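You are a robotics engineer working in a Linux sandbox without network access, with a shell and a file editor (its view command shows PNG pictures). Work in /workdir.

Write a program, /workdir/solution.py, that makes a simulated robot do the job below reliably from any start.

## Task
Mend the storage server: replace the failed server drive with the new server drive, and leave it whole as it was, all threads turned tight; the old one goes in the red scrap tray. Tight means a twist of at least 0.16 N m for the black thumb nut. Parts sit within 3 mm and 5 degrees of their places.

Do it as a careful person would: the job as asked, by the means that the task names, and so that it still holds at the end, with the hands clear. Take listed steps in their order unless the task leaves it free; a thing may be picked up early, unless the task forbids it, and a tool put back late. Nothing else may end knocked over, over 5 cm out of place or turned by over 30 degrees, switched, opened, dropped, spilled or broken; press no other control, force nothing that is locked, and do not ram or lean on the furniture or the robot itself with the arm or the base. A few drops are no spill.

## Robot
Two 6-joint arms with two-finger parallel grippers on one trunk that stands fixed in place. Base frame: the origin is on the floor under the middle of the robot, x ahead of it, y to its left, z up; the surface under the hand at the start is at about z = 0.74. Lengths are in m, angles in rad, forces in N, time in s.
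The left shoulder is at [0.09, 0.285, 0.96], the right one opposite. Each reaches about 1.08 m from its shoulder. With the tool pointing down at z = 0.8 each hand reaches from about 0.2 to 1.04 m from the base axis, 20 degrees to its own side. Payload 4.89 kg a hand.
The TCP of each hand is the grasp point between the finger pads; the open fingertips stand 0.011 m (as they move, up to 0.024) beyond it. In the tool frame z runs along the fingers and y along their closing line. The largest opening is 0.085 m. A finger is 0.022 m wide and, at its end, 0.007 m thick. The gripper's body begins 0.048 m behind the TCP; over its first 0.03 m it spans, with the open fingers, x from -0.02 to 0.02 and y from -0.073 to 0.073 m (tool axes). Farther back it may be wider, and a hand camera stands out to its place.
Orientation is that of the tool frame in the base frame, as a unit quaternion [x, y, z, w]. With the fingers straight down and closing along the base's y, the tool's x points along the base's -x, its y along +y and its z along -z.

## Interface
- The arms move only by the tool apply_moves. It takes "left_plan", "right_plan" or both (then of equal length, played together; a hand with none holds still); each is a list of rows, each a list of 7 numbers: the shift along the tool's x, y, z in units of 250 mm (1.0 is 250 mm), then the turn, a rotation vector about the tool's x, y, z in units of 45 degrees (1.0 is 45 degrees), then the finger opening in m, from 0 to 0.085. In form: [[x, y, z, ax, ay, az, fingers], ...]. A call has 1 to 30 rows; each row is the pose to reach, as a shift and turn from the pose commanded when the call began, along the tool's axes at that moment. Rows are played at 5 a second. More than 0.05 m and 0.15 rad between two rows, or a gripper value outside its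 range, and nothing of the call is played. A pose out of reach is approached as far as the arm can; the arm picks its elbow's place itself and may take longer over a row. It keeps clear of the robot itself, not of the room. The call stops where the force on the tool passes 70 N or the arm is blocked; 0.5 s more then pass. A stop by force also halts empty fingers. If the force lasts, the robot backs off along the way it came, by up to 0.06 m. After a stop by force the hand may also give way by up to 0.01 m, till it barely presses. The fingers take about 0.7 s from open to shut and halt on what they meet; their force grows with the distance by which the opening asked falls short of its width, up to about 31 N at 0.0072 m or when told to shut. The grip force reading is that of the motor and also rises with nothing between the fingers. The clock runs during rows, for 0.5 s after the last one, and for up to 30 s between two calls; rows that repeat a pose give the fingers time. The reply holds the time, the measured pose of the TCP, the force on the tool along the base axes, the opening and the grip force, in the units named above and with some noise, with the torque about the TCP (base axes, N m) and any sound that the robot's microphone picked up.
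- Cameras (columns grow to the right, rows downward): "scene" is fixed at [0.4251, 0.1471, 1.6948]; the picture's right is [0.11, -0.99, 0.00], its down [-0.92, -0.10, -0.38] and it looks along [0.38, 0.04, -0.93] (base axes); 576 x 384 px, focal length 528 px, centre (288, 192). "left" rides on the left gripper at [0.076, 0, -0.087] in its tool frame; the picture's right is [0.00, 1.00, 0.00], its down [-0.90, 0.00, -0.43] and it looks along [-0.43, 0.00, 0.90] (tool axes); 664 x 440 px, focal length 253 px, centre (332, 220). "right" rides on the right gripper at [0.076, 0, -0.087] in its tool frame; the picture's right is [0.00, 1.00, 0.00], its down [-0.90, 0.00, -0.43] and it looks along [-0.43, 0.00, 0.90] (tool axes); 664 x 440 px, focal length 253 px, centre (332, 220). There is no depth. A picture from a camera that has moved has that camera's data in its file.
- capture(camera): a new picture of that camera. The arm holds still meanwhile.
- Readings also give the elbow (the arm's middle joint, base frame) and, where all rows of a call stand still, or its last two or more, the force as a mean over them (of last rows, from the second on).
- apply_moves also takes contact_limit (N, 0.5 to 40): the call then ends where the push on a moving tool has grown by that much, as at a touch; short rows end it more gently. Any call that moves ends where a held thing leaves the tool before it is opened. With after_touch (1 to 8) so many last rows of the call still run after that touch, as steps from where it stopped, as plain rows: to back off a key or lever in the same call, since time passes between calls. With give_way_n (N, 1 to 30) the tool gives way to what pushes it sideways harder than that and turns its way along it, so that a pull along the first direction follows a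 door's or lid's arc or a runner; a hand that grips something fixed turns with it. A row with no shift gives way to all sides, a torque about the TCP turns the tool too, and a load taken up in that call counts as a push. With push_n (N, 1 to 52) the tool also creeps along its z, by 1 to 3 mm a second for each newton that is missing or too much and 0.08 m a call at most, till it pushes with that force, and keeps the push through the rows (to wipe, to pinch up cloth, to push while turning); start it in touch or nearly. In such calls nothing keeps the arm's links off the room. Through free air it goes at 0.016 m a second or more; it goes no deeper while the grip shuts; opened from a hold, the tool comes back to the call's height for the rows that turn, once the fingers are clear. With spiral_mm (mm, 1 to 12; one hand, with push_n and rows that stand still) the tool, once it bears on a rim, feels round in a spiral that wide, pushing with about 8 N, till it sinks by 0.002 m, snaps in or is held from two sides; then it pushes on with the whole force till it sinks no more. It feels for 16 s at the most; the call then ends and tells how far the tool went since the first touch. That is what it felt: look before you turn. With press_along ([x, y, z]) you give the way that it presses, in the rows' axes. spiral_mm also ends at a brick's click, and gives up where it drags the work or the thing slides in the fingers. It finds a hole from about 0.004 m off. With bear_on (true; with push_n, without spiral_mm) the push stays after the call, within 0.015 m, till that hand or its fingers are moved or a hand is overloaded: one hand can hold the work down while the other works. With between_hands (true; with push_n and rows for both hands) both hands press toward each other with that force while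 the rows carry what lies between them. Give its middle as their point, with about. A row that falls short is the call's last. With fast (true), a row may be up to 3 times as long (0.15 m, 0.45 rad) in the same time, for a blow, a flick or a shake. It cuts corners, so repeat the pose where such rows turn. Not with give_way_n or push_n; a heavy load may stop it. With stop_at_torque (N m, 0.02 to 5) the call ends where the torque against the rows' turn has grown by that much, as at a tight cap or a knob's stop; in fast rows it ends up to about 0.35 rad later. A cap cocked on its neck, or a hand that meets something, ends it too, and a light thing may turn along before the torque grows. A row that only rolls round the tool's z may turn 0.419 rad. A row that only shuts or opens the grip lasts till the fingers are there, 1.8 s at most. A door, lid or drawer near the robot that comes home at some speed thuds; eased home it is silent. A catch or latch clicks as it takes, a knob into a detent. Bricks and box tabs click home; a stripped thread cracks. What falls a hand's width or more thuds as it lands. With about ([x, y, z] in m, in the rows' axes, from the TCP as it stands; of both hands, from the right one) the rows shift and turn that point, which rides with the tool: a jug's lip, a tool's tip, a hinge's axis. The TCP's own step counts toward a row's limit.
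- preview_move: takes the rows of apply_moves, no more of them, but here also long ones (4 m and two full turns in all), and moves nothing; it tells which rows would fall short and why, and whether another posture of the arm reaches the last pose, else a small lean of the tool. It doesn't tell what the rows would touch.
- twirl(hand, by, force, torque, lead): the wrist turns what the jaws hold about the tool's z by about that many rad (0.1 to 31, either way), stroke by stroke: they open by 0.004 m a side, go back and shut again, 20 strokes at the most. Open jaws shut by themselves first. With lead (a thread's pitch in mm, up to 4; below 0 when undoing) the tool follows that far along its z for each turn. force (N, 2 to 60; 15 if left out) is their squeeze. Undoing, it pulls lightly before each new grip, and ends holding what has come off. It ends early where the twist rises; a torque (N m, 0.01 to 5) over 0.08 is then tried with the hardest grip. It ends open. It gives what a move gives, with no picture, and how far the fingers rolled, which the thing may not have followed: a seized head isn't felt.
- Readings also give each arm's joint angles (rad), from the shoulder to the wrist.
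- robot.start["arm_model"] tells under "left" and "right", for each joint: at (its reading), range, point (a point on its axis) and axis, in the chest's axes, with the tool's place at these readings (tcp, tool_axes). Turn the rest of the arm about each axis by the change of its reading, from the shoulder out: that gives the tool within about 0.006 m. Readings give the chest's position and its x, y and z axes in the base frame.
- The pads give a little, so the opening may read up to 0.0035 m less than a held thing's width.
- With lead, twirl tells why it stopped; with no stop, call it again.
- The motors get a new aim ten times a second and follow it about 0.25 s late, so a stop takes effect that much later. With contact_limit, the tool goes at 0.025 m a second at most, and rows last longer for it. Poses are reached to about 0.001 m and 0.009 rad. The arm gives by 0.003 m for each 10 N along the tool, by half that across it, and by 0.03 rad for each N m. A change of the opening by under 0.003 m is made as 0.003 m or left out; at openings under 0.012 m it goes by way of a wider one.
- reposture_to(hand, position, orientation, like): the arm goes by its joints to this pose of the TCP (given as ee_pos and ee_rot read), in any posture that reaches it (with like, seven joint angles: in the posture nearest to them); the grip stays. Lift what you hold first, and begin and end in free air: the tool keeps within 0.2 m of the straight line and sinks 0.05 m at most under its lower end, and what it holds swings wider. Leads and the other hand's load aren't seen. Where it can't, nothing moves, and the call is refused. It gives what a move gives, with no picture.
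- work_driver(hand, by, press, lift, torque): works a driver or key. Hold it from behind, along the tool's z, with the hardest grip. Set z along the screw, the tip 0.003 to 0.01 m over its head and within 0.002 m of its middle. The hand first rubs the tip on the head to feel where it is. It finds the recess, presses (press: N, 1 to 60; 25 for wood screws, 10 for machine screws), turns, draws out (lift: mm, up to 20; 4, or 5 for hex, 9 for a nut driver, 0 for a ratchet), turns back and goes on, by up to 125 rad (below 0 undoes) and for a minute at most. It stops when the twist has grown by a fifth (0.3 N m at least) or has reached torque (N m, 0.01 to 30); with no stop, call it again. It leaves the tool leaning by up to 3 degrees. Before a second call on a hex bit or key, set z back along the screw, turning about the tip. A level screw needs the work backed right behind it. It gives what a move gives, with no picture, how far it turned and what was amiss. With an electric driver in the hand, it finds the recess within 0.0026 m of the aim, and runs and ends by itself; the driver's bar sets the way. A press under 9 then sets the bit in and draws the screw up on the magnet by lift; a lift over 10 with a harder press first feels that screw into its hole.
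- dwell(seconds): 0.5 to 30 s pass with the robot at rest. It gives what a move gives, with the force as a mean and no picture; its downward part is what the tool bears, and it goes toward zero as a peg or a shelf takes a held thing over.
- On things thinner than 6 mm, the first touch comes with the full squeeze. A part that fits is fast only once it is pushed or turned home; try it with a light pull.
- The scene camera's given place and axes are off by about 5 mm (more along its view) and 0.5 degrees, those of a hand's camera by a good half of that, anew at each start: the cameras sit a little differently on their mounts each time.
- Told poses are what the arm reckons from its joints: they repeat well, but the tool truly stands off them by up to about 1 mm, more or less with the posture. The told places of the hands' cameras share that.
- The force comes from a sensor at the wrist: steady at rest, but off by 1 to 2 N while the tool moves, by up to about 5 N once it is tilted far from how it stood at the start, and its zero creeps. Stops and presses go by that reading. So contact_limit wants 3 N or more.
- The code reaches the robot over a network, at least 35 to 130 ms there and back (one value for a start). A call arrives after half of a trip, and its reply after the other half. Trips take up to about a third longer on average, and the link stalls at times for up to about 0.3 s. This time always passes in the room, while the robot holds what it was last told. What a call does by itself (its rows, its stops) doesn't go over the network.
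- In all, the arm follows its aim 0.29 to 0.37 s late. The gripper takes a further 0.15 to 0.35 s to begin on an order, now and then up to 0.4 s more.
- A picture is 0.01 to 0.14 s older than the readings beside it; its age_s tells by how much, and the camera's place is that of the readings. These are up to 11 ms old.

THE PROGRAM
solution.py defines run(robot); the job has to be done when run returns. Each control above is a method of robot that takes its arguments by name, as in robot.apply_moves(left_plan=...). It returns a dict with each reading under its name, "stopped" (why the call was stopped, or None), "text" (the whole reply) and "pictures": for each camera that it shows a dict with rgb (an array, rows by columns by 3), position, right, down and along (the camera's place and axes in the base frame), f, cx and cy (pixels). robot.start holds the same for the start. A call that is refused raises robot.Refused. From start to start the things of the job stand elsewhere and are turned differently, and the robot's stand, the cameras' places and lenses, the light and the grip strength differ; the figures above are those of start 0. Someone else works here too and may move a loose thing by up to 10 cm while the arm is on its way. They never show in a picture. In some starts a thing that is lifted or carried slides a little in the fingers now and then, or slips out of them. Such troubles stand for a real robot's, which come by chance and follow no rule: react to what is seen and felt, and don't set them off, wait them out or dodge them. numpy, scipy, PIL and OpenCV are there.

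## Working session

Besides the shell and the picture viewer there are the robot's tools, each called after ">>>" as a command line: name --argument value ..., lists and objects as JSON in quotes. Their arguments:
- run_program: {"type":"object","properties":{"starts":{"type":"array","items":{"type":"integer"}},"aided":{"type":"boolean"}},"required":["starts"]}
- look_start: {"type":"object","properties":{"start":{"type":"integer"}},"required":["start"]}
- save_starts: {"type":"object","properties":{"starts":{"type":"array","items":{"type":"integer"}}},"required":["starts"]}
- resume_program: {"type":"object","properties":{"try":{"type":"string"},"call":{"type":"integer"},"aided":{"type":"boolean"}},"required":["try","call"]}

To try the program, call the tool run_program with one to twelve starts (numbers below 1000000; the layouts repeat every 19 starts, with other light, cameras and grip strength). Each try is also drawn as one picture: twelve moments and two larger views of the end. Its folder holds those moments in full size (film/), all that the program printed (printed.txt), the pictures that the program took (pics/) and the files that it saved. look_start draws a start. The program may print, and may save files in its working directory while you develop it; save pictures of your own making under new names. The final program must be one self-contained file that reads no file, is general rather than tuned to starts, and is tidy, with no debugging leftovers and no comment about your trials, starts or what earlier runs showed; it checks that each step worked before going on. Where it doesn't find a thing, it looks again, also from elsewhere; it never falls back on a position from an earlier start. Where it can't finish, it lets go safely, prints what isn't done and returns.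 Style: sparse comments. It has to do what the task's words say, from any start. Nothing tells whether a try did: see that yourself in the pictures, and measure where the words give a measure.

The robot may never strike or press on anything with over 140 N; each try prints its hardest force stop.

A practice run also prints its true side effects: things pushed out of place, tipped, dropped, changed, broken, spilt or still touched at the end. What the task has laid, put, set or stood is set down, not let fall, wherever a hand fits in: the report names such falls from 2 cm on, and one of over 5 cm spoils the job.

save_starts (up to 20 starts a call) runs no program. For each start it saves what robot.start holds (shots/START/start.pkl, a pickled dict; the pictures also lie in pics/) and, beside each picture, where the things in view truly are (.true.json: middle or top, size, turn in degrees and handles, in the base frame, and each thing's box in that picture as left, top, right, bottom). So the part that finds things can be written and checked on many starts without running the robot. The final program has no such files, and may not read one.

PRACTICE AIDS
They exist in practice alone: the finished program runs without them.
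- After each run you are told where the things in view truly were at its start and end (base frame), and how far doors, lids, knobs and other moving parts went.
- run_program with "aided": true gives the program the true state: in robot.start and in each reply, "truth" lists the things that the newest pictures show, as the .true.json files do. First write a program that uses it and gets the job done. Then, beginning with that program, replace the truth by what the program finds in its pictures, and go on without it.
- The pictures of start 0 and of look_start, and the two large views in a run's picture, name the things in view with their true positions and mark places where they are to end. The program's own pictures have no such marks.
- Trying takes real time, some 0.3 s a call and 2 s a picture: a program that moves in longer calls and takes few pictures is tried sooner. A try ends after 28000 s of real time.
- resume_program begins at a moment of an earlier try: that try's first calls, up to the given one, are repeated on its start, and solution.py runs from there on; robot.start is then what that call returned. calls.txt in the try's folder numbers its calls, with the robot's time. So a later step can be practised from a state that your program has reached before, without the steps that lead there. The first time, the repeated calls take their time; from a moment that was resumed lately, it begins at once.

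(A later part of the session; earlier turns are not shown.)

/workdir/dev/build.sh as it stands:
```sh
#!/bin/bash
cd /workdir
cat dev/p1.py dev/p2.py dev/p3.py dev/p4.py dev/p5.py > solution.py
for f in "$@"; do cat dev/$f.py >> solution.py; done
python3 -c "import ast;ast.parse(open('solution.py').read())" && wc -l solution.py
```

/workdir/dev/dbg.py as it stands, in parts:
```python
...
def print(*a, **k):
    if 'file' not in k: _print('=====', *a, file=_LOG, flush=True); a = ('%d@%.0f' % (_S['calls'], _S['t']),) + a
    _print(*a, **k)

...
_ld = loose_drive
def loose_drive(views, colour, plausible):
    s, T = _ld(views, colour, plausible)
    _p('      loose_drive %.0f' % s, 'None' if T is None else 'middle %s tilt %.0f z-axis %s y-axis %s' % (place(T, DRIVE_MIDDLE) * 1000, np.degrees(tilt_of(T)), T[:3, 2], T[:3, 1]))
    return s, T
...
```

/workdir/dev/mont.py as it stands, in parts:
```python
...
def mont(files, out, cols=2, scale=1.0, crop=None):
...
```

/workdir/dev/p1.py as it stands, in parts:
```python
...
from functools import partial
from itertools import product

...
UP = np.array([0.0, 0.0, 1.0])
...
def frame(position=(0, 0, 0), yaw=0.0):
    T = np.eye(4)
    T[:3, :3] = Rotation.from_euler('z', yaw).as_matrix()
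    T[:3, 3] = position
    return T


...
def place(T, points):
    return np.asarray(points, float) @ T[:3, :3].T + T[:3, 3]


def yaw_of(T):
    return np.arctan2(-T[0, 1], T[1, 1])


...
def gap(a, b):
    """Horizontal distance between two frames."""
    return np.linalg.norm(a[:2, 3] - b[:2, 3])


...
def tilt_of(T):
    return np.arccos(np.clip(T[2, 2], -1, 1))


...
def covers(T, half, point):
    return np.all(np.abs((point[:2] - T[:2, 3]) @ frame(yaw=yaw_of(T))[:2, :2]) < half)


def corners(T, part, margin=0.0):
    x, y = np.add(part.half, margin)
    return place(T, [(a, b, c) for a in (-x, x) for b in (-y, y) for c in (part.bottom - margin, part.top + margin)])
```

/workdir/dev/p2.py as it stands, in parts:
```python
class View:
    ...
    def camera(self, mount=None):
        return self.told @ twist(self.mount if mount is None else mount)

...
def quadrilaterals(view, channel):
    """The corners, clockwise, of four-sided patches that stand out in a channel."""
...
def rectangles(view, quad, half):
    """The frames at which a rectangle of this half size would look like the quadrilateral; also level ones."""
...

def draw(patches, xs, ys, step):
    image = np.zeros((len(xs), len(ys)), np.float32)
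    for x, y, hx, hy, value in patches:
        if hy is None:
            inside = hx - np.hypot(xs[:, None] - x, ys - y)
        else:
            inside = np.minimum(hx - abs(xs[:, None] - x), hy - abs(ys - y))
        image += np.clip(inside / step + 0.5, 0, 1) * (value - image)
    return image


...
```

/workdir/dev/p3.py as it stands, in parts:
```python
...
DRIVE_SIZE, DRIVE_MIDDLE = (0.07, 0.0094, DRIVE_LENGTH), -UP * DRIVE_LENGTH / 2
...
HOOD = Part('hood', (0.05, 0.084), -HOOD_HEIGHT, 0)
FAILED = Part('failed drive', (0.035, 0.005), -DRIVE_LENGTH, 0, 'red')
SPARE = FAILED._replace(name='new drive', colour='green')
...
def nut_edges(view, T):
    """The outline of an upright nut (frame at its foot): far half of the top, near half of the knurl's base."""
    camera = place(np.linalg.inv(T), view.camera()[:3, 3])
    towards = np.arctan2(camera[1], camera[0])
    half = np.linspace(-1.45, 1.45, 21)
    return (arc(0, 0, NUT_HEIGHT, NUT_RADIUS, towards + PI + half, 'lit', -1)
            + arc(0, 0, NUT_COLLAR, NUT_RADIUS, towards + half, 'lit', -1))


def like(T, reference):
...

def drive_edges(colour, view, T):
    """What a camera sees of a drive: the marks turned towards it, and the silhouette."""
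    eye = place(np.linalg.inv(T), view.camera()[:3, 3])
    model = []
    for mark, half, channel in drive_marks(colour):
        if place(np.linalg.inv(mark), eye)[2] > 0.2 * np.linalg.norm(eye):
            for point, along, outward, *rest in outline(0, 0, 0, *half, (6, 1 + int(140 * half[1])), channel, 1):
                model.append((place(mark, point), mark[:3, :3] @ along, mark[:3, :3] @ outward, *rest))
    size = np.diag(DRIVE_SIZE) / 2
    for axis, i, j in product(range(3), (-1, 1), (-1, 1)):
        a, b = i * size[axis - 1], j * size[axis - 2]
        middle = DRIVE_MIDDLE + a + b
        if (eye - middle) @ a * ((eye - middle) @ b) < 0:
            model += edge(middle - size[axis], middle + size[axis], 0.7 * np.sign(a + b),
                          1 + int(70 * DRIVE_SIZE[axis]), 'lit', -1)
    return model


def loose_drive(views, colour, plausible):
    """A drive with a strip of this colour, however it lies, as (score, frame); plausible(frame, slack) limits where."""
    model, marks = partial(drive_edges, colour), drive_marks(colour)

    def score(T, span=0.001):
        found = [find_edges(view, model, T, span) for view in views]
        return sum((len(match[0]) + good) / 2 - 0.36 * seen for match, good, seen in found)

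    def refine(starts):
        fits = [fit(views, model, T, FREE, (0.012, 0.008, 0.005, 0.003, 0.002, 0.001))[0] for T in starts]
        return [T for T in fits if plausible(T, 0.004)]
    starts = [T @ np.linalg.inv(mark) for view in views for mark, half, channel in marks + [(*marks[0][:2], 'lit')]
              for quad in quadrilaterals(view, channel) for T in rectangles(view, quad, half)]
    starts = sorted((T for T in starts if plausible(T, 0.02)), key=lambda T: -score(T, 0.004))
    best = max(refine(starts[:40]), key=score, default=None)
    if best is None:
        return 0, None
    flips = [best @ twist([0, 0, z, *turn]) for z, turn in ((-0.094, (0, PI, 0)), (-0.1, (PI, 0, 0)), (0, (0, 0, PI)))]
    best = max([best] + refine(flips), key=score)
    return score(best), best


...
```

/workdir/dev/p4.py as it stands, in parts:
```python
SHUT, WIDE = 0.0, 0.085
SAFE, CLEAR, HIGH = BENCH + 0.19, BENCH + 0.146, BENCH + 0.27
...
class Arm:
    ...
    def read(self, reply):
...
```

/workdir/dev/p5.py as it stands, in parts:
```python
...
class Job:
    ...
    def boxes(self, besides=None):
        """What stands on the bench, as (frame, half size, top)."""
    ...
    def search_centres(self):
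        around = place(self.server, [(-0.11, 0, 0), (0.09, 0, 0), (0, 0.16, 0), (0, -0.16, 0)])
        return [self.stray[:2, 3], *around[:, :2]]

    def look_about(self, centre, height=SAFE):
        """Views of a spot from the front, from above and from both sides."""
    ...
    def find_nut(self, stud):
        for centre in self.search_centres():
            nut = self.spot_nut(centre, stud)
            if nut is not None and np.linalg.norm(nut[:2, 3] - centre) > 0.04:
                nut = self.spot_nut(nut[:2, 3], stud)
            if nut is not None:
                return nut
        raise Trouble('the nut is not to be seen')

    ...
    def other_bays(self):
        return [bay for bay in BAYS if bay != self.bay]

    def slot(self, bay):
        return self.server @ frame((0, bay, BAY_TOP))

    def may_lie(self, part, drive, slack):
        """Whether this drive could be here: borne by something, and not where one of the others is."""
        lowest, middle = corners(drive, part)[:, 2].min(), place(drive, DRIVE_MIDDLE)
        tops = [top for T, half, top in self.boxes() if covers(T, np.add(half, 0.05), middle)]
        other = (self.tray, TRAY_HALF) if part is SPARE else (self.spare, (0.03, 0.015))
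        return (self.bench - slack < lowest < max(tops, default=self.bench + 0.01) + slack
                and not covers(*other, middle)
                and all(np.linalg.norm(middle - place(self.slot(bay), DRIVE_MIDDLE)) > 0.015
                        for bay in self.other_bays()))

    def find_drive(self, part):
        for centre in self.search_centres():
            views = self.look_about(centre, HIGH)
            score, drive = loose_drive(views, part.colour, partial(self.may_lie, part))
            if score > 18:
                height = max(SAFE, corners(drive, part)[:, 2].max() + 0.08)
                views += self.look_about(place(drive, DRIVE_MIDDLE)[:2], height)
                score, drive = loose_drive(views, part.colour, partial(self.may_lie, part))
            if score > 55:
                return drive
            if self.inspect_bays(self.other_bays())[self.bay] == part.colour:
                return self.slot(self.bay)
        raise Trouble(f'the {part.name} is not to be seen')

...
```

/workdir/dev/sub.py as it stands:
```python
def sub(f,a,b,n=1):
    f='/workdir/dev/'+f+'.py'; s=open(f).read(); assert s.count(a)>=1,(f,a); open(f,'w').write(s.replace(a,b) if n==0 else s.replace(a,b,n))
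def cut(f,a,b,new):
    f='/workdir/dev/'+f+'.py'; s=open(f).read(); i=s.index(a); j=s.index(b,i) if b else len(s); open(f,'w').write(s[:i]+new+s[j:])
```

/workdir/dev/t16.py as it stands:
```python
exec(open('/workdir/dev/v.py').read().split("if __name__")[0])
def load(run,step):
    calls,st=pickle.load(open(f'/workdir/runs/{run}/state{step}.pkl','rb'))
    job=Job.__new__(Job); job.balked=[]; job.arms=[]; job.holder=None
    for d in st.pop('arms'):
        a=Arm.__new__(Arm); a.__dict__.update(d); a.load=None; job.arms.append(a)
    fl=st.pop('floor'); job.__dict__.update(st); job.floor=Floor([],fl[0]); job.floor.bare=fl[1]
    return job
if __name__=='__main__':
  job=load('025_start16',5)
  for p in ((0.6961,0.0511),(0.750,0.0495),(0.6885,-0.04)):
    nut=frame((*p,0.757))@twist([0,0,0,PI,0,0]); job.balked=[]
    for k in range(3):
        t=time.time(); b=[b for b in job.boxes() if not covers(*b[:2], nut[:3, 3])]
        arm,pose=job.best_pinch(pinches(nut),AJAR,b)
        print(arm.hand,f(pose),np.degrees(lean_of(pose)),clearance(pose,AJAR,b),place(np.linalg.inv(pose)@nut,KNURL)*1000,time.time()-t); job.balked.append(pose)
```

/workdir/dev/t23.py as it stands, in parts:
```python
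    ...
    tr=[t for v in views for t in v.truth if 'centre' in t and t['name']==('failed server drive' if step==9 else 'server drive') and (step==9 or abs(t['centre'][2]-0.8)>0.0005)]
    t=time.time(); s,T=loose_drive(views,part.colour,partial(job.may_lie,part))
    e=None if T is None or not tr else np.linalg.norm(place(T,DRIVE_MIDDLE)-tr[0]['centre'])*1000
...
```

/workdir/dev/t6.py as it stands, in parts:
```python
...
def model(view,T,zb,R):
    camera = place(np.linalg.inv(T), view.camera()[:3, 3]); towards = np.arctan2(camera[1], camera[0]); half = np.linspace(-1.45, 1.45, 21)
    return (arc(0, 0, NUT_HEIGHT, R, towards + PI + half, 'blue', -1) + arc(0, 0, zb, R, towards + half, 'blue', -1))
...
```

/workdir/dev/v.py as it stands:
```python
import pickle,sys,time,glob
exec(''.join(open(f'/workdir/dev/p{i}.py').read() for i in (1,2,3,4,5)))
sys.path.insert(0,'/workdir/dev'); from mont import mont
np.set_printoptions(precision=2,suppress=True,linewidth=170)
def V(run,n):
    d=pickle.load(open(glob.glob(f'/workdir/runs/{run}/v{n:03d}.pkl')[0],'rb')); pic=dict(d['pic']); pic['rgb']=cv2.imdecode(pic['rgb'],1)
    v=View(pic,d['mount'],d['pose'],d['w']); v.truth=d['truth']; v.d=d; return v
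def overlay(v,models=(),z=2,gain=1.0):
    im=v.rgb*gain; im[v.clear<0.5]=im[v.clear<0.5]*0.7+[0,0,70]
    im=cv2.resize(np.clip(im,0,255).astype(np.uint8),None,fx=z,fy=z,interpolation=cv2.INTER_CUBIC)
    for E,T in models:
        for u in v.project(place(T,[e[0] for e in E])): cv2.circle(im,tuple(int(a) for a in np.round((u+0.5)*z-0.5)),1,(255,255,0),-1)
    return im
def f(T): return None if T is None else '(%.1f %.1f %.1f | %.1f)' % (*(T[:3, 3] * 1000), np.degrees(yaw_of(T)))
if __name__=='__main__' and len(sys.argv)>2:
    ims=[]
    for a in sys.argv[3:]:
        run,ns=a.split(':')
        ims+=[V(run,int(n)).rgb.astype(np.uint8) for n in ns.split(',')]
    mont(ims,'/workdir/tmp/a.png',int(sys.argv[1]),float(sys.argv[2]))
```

```bash
cd /workdir/dev; mkdir -p old/c8; cp p?.py old/c8/; cat > /tmp/e.py <<'EOF'
from sub import *
sub('p2','''def draw(patches''','''def triangulated(sightings):
    """Frames, each seen from an eye, moved along their lines of sight to where others cross these."""
    eyes = np.array([eye for eye, _ in sightings])
    rays = np.array([T[:3, 3] - eye for eye, T in sightings])
    for (eye, T), ray in zip(sightings, rays):
        normals = np.cross(ray, rays)
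        size = np.linalg.norm(normals, axis=1) + 1e-9
        own, other = (np.sum(np.cross(eyes - eye, r) * normals, 1) / size ** 2 - 1 for r in (rays, ray))
        crossing = (np.abs(np.sum((eyes - eye) * normals, 1)) < 0.003 * size) & (np.hypot(own, other) < 0.25)
        yield frame(ray * (np.median(own[crossing]) if crossing.any() else 0)) @ T


def unhidden(points, eye, boxes):
    """Which points the eye sees past upright boxes (frame, half size, top)."""
    free = np.ones(len(points), bool)
    for T, half, top in boxes:
        local = np.linalg.inv(frame((*T[:2, 3], 0), yaw_of(T)))
        start, rays = place(local, eye), place(local, points) - place(local, eye) + 1e-9
        bounds = (np.array([(-half[0], -half[1], 0), (*half, top - 0.003)])[:, None] - start) / rays
        free &= bounds.min(0).max(1) > np.minimum(bounds.max(0).min(1), 1)
    return free


def draw(patches''')
sub('p3','''def drive_edges(colour, view, T):
    """What a camera sees of a drive: the marks turned towards it, and the silhouette."""''','''def drive_edges(colour, boxes, view, T):
    """What a camera sees of a drive among boxes: the marks turned towards it, and the silhouette."""''')
sub('p3',''' 'lit', -1)
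    return model
''',''' 'lit', -1)
    seen = unhidden(place(T, [e[0] for e in model]), view.camera()[:3, 3], boxes)
    return list(compress(model, seen)) or model[:1]
''')
sub('p1','import product','import compress, product')
sub('p3','def loose_drive(views, colour, plausible):','def loose_drive(views, colour, boxes, plausible):')
sub('p3','partial(drive_edges, colour)','partial(drive_edges, colour, boxes)')
cut('p3','    starts = [T @ np.linalg.inv(mark) for view','    starts = sorted(','''    starts = []
    for mark, half, channel in marks + [(*marks[0][:2], 'lit')]:
        sightings = [(view.camera()[:3, 3], T) for view in views for quad in quadrilaterals(view, channel)
                     for T in rectangles(view, quad, half)]
        starts += [T @ np.linalg.inv(mark) for T in triangulated(sightings)]
''')
sub('p5','''all(np.linalg.norm(middle - place(self.slot(bay), DRIVE_MIDDLE)) > 0.015
                        for bay in self.other_bays()))''','''all(np.linalg.norm(place(drive, point) - place(self.slot(bay), point)) > 0.012
                        for bay in self.other_bays() for point in (UP * 0, DRIVE_MIDDLE)))''')
sub('p5','''        for centre in self.search_centres():
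            views = self.look_about(centre, HIGH)
            score, drive = loose_drive(views, part.colour, partial(self.may_lie, part))''','''        solids = [box for box in self.boxes() if box[0] is not self.tray]
        for centre in self.search_centres():
            views = self.look_about(centre, HIGH)
            score, drive = loose_drive(views, part.colour, solids, partial(self.may_lie, part))''')
sub('p5','loose_drive(views, part.colour, partial(','loose_drive(views, part.colour, solids, partial(')
sub('dbg','def loose_drive(views, colour, plausible):\n    s, T = _ld(views, colour, plausible)','def loose_drive(*a):\n    s, T = _ld(*a)')
sub('t23','loose_drive(views,part.colour,partial','loose_drive(views,part.colour,[b for b in job.boxes() if b[0] is not job.tray],partial')
EOF
PYTHONPATH=. python3 /tmp/e.py; ./build.sh
export OMP_NUM_THREADS=1 OPENBLAS_NUM_THREADS=1; (timeout 300 python3 t23.py 035_start71 0 230 > /tmp/o1; timeout 200 python3 t23.py 035_start70 0 240 >> /tmp/o1) & (timeout 200 python3 t23.py 035_start72 0 225 > /tmp/o2;  timeout 340 python3 t23.py 035_start69 0 360 >> /tmp/o2) ; wait; cat /tmp/o1 /tmp/o2; cat t20.py
```

```text
1790 solution.py
035_start71 124 failed drive 4 score 25 err 1.6 tilt 37 37 dist 61 7s
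035_start71 133 failed drive 8 score 45 err 1.7 tilt 37 37 dist 173 18s
035_start71 146 failed drive 4 score 6 err 24.9 tilt 140 37 dist 59 9s
035_start71 155 failed drive 8 score 38 err 1.9 tilt 37 37 dist 173 21s
035_start71 168 failed drive 4 score 37 err 1.2 tilt 37 37 dist 98 9s
035_start71 177 failed drive 8 score 55 err 1.0 tilt 37 37 dist 173 21s
035_start71 190 failed drive 4 score 28 err 1.2 tilt 36 37 dist 153 10s
035_start71 199 failed drive 8 score 48 err 1.0 tilt 37 37 dist 170 21s
035_start71 212 failed drive 4 score 41 err 1.8 tilt 36 37 dist 159 8s
035_start71 221 failed drive 8 score 65 err 1.5 tilt 37 37 dist 71 18s
035_start70 126 failed drive 4 score 33 err 1.4 tilt 4 4 dist 65 9s
035_start70 135 failed drive 8 score 67 err 1.2 tilt 4 4 dist 69 21s
035_start70 162 failed drive 4 score 125 err 0.8 tilt 91 90 dist 70 9s
035_start70 171 failed drive 8 score 257 err 0.8 tilt 91 90 dist 70 20s
035_start70 199 new drive 4 score 67 err 1.8 tilt 110 109 dist 124 8s
035_start70 208 new drive 8 score 116 err 1.7 tilt 110 109 dist 68 18s
035_start70 230 new drive 4 score 97 err 2.0 tilt 89 90 dist 69 7s
035_start70 239 new drive 8 score 189 err 1.9 tilt 90 90 dist 68 17s
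035_start72 127 failed drive 4 score 20 err 0.9 tilt 1 0 dist 71 8s
035_start72 136 failed drive 8 score 36 err 5.7 tilt 7 0 dist 70 20s
035_start72 189 new drive 4 score 57 err 1.2 tilt 0 0 dist 71 9s
035_start72 198 new drive 8 score 59 err 1.1 tilt 0 0 dist 319 15s
035_start72 210 new drive 4 score 55 err 0.9 tilt 0 0 dist 105 8s
035_start72 219 new drive 8 score 109 err 0.9 tilt 0 0 dist 71 18s
035_start69 147 new drive 4 score 64 err 0.8 tilt 53 53 dist 16 9s
035_start69 156 new drive 8 score 83 err 0.6 tilt 53 53 dist 287 17s
035_start69 179 new drive 4 score 98 err 1.2 tilt 55 56 dist 130 5s
035_start69 188 new drive 8 score 165 err 1.2 tilt 55 56 dist 1 13s
035_start69 217 new drive 4 score 103 err 1.3 tilt 1 0 dist 1 7s
035_start69 226 new drive 8 score 216 err 1.2 tilt 0 0 dist 1 15s
035_start69 249 new drive 4 score 49 err 2.0 tilt 80 81 dist 75 8s
035_start69 258 new drive 8 score 69 err 1.9 tilt 80 81 dist 227 17s
035_start69 270 new drive 4 score 6 err 192.4 tilt 24 81 dist 226 7s
035_start69 282 new drive 4 score 9 err 272.8 tilt 81 81 dist 293 6s
035_start69 294 new drive 4 score 20 err 371.1 tilt 157 81 dist 111 8s
035_start69 303 new drive 8 score 5 err 616.9 tilt 111 81 dist 370 17s
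035_start69 316 new drive 4 score 9 err 174.2 tilt 111 81 dist 401 8s
035_start69 325 new drive 8 score 41 err 227.8 tilt 179 81 dist 223 17s
035_start69 337 new drive 4 score 13 err 277.4 tilt 8 81 dist 75 9s
035_start69 350 new drive 4 score 55 err 2.4 tilt 81 81 dist 225 7s
035_start69 359 new drive 8 score 101 err 1.7 tilt 80 81 dist 24 15s
exec(open('/workdir/dev/v.py').read().split("if __name__")[0])
D=pickle.load(open('tmp/drops.pkl','rb'))
sel=[int(a) for a in sys.argv[1:]] or range(len(D))
for i in sel:
    run,ns,name,t=D[i]; views=[V(run,n) for n in ns]; c=np.array(t['centre'])
    srv=[x for v in views for x in v.truth if x['name']=='storage server'][0]
    S=frame((*srv['centre'][:2],0.858),np.radians(srv['yaw']+90))
    def plausible(T,tol):
        low=corners(T,FAILED)[:,2].min(); m=place(T,DRIVE_MIDDLE)
        inbay=covers(S,(0.01,0.055),m) and abs(m[2]-0.8)<0.01
        return 0.74-tol<low<(0.865 if covers(S,(0.1,0.13),m) else 0.77)+tol and not inbay and gap(T,S)<0.45
    t0=time.time(); starts,fits=loose_drive(views,'red' if 'failed' in name else 'green',plausible)
    d=[np.linalg.norm(place(T,DRIVE_MIDDLE)-c) for T in starts]
    good=[k for k,x in enumerate(d) if x<0.015]
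    print(i,name[:6],'tilt',t['tilt'],'starts',len(starts),'good ranks',good[:6],'%.0fs'%(time.time()-t0))
    shown=[]
    for s,sh,T in fits:
        if any(np.abs(T-o).max()<0.03 and gap(T,o)<0.003 for o in shown): continue
        shown.append(T)
        print('     %4d %.2f err %5.1f tilt %5.1f ynorm %s'%(s,sh,1000*np.linalg.norm(place(T,DRIVE_MIDDLE)-c),np.degrees(tilt_of(T)),T[:3,1]))
        if len(shown)==3: break
```

```bash
cd /workdir/dev; sed -i 's/if score > 55:/if score > 45:/' p5.py; ./build.sh; cat > t20.py <<'EOF'
exec(open('/workdir/dev/v.py').read().split("if __name__")[0])
D=pickle.load(open('/workdir/tmp/drops.pkl','rb'))
for i in range(int(sys.argv[1]),len(D),2):
    run,ns,name,t=D[i]; views=[V(run,n) for n in ns]; c=np.array(t['centre'])
    srv=[x for v in views for x in v.truth if x['name']=='storage server'][0]
    S=frame((*srv['centre'][:2],0.858),np.radians(srv['yaw']+90))
    def plausible(T,tol):
        low=corners(T,FAILED)[:,2].min(); m=place(T,DRIVE_MIDDLE)
        inbay=any(covers(S,(0.01,0.055),p) and abs(p[2]-z)<0.01 for p,z in ((m,0.8),(T[:3,3],0.85)))
        return 0.74-tol<low<(0.865 if covers(S,(0.1,0.13),m) else 0.77)+tol and not inbay and gap(T,S)<0.45
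    t0=time.time(); s,T=loose_drive(views,'red' if 'failed' in name else 'green',[(S,HOOD.half,0.81),(S,(0.035,0.05),0.85)],plausible)
    print(i,name[:6],c,'tilt',t['tilt'],'score %.0f'%s,T is not None and 'err %.1f tilt %.0f'%(1000*np.linalg.norm(place(T,DRIVE_MIDDLE)-c),np.degrees(tilt_of(T))),'%.0fs'%(time.time()-t0))
EOF
export OMP_NUM_THREADS=1 OPENBLAS_NUM_THREADS=1; python3 t20.py 0 > /tmp/o1 & python3 t20.py 1 > /tmp/o2; wait; sort -n /tmp/o1 /tmp/o2
```

```text
1790 solution.py
0 failed [ 0.8  -0.06  0.79] tilt 0 score 84 err 0.7 tilt 0 9s
1 server [0.72 0.11 0.79] tilt 71 score 50 err 1.4 tilt 70 7s
2 failed [ 0.78 -0.16  0.78] tilt 90 score 78 err 1.1 tilt 90 8s
3 server [0.83 0.22 0.79] tilt 0 score 69 err 1.3 tilt 2 7s
4 failed [ 0.54 -0.09  0.8 ] tilt 0 score 7 err 307.2 tilt 25 9s
5 server [0.58 0.03 0.79] tilt 0 score 61 err 1.2 tilt 0 8s
6 failed [ 0.47 -0.3   0.74] tilt 90 score 64 err 1.5 tilt 91 8s
7 server [0.73 0.04 0.78] tilt 90 score 70 err 1.9 tilt 90 8s
8 failed [ 0.87 -0.13  0.78] tilt 142 score 86 err 1.7 tilt 143 7s
9 server [0.55 0.09 0.76] tilt 112 score 70 err 1.5 tilt 110 7s
10 failed [0.7  0.04 0.8 ] tilt 0 score 14 err 201.3 tilt 174 9s
11 server [0.62 0.14 0.79] tilt 0 score 82 err 0.5 tilt 0 6s
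12 failed [0.67 0.1  0.85] tilt 7 score 50 err 1.3 tilt 6 8s
13 server [0.86 0.05 0.78] tilt 90 score 64 err 1.3 tilt 90 8s
14 failed [0.55 0.06 0.83] tilt 46 score 44 err 0.9 tilt 45 10s
15 server [0.41 0.14 0.74] tilt 90 score 80 err 1.1 tilt 91 7s
16 failed [0.8  0.01 0.85] tilt 90 score 108 err 0.6 tilt 90 9s
17 server [ 0.79 -0.01  0.91] tilt 10 score 49 err 66.5 tilt 84 8s
18 failed [ 0.81 -0.1   0.8 ] tilt 68 score 64 err 1.5 tilt 68 9s
19 server [0.89 0.24 0.77] tilt 113 score 87 err 0.8 tilt 114 8s
20 failed [ 0.82 -0.05  0.8 ] tilt 0 score 33 err 238.2 tilt 1 10s
21 server [0.97 0.01 0.74] tilt 90 score 109 err 1.5 tilt 89 8s
```

```bash
cd /workdir/dev; python3 - <<'EOF'
exec(open('/workdir/dev/v.py').read().split("if __name__")[0])
D=pickle.load(open('/workdir/tmp/drops.pkl','rb'))
run,ns,name,t=D[17]; print(run,ns,t)
for n in ns: print([(x['centre'],x['tilt']) for x in V(run,n).truth if x['name']=='server drive' and abs(x['centre'][2]-.8)>.001])
mont([V(run,n).rgb.astype(np.uint8) for n in ns],'/workdir/tmp/a.png',2,1.0)
EOF
```

```text
023_start5 [34, 35, 36, 37] {'name': 'server drive', 'centre': [0.785, -0.011, 0.908], 'size': [0.01, 0.07, 0.1], 'yaw': -73.0, 'tilt': 10, 'foot_top_z': [0.853, 0.963]}
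[([0.785, -0.011, 0.908], 10)]
[([0.77, 0.041, 0.87], 84)]
[([0.77, 0.041, 0.87], 84)]
[([0.77, 0.041, 0.87], 84)]
```

View /workdir/tmp/a.png

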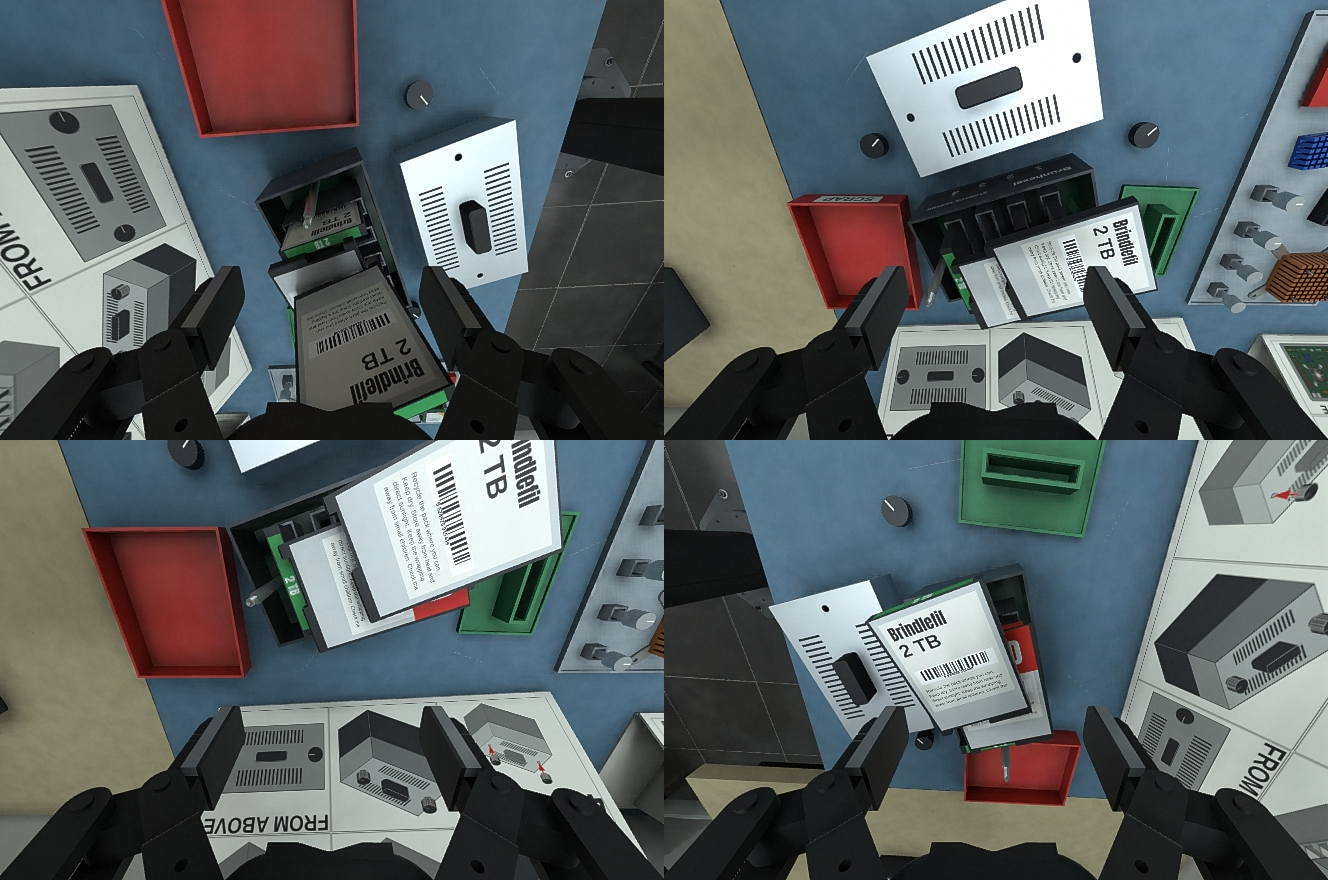

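```bash
cd /workdir/dev; cat > x.py <<'EOF'

_drops = {'failed drive': 1, 'new drive': 2}
_play = Arm.play
def _stack():
    fr, names = _sys._getframe(1), []
    while fr: names.append(fr.f_code.co_name); fr = fr.f_back
    return names
class _Over(BaseException): pass
def _play2(self, poses, **o):
    part = self.load
    if _S['t'] > 1650: raise _Over
    if 'rng' not in _S: _S['rng'] = np.random.default_rng(1 + int(self.robot.start['pictures']['scene']['rgb'].sum()))
    rng, st = _S['rng'], _stack()
    if part not in (FAILED, SPARE) or 'recover_drive' in st or not _drops[part.name]:
        _S['left'] = rng.integers(18, 62)
        return _play(self, poses, **o)
    if _S['left'] >= len(poses) or 'push_n' in o:
        _S['left'] -= len(poses)
        return _play(self, poses, **o)
    _play(self, poses[:max(_S['left'], 1)], **o)
    _drops[part.name] -= 1
    print('DROP', part.name, _f(self.pose @ self.held))
    self.opening, self.load = min(self.width + 0.008, WIDE), None
    _play(self, [self.aim] * 4)
    self.opening, self.load = SHUT, part
    return _play(self, [self.aim] * 4)
Arm.play = _play2
_steps = Job.steps
Job.steps = lambda self: _steps(self)[:11]
_att = Job.attempt
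Job.attempt = lambda self, name, step, tries=6: _att(self, name, step, tries)
_run = run
def run(robot):
    try: _run(robot)
    except _Over: print('TIME CAP')
EOF
./build.sh dbg x
```

```text
1937 solution.py
```

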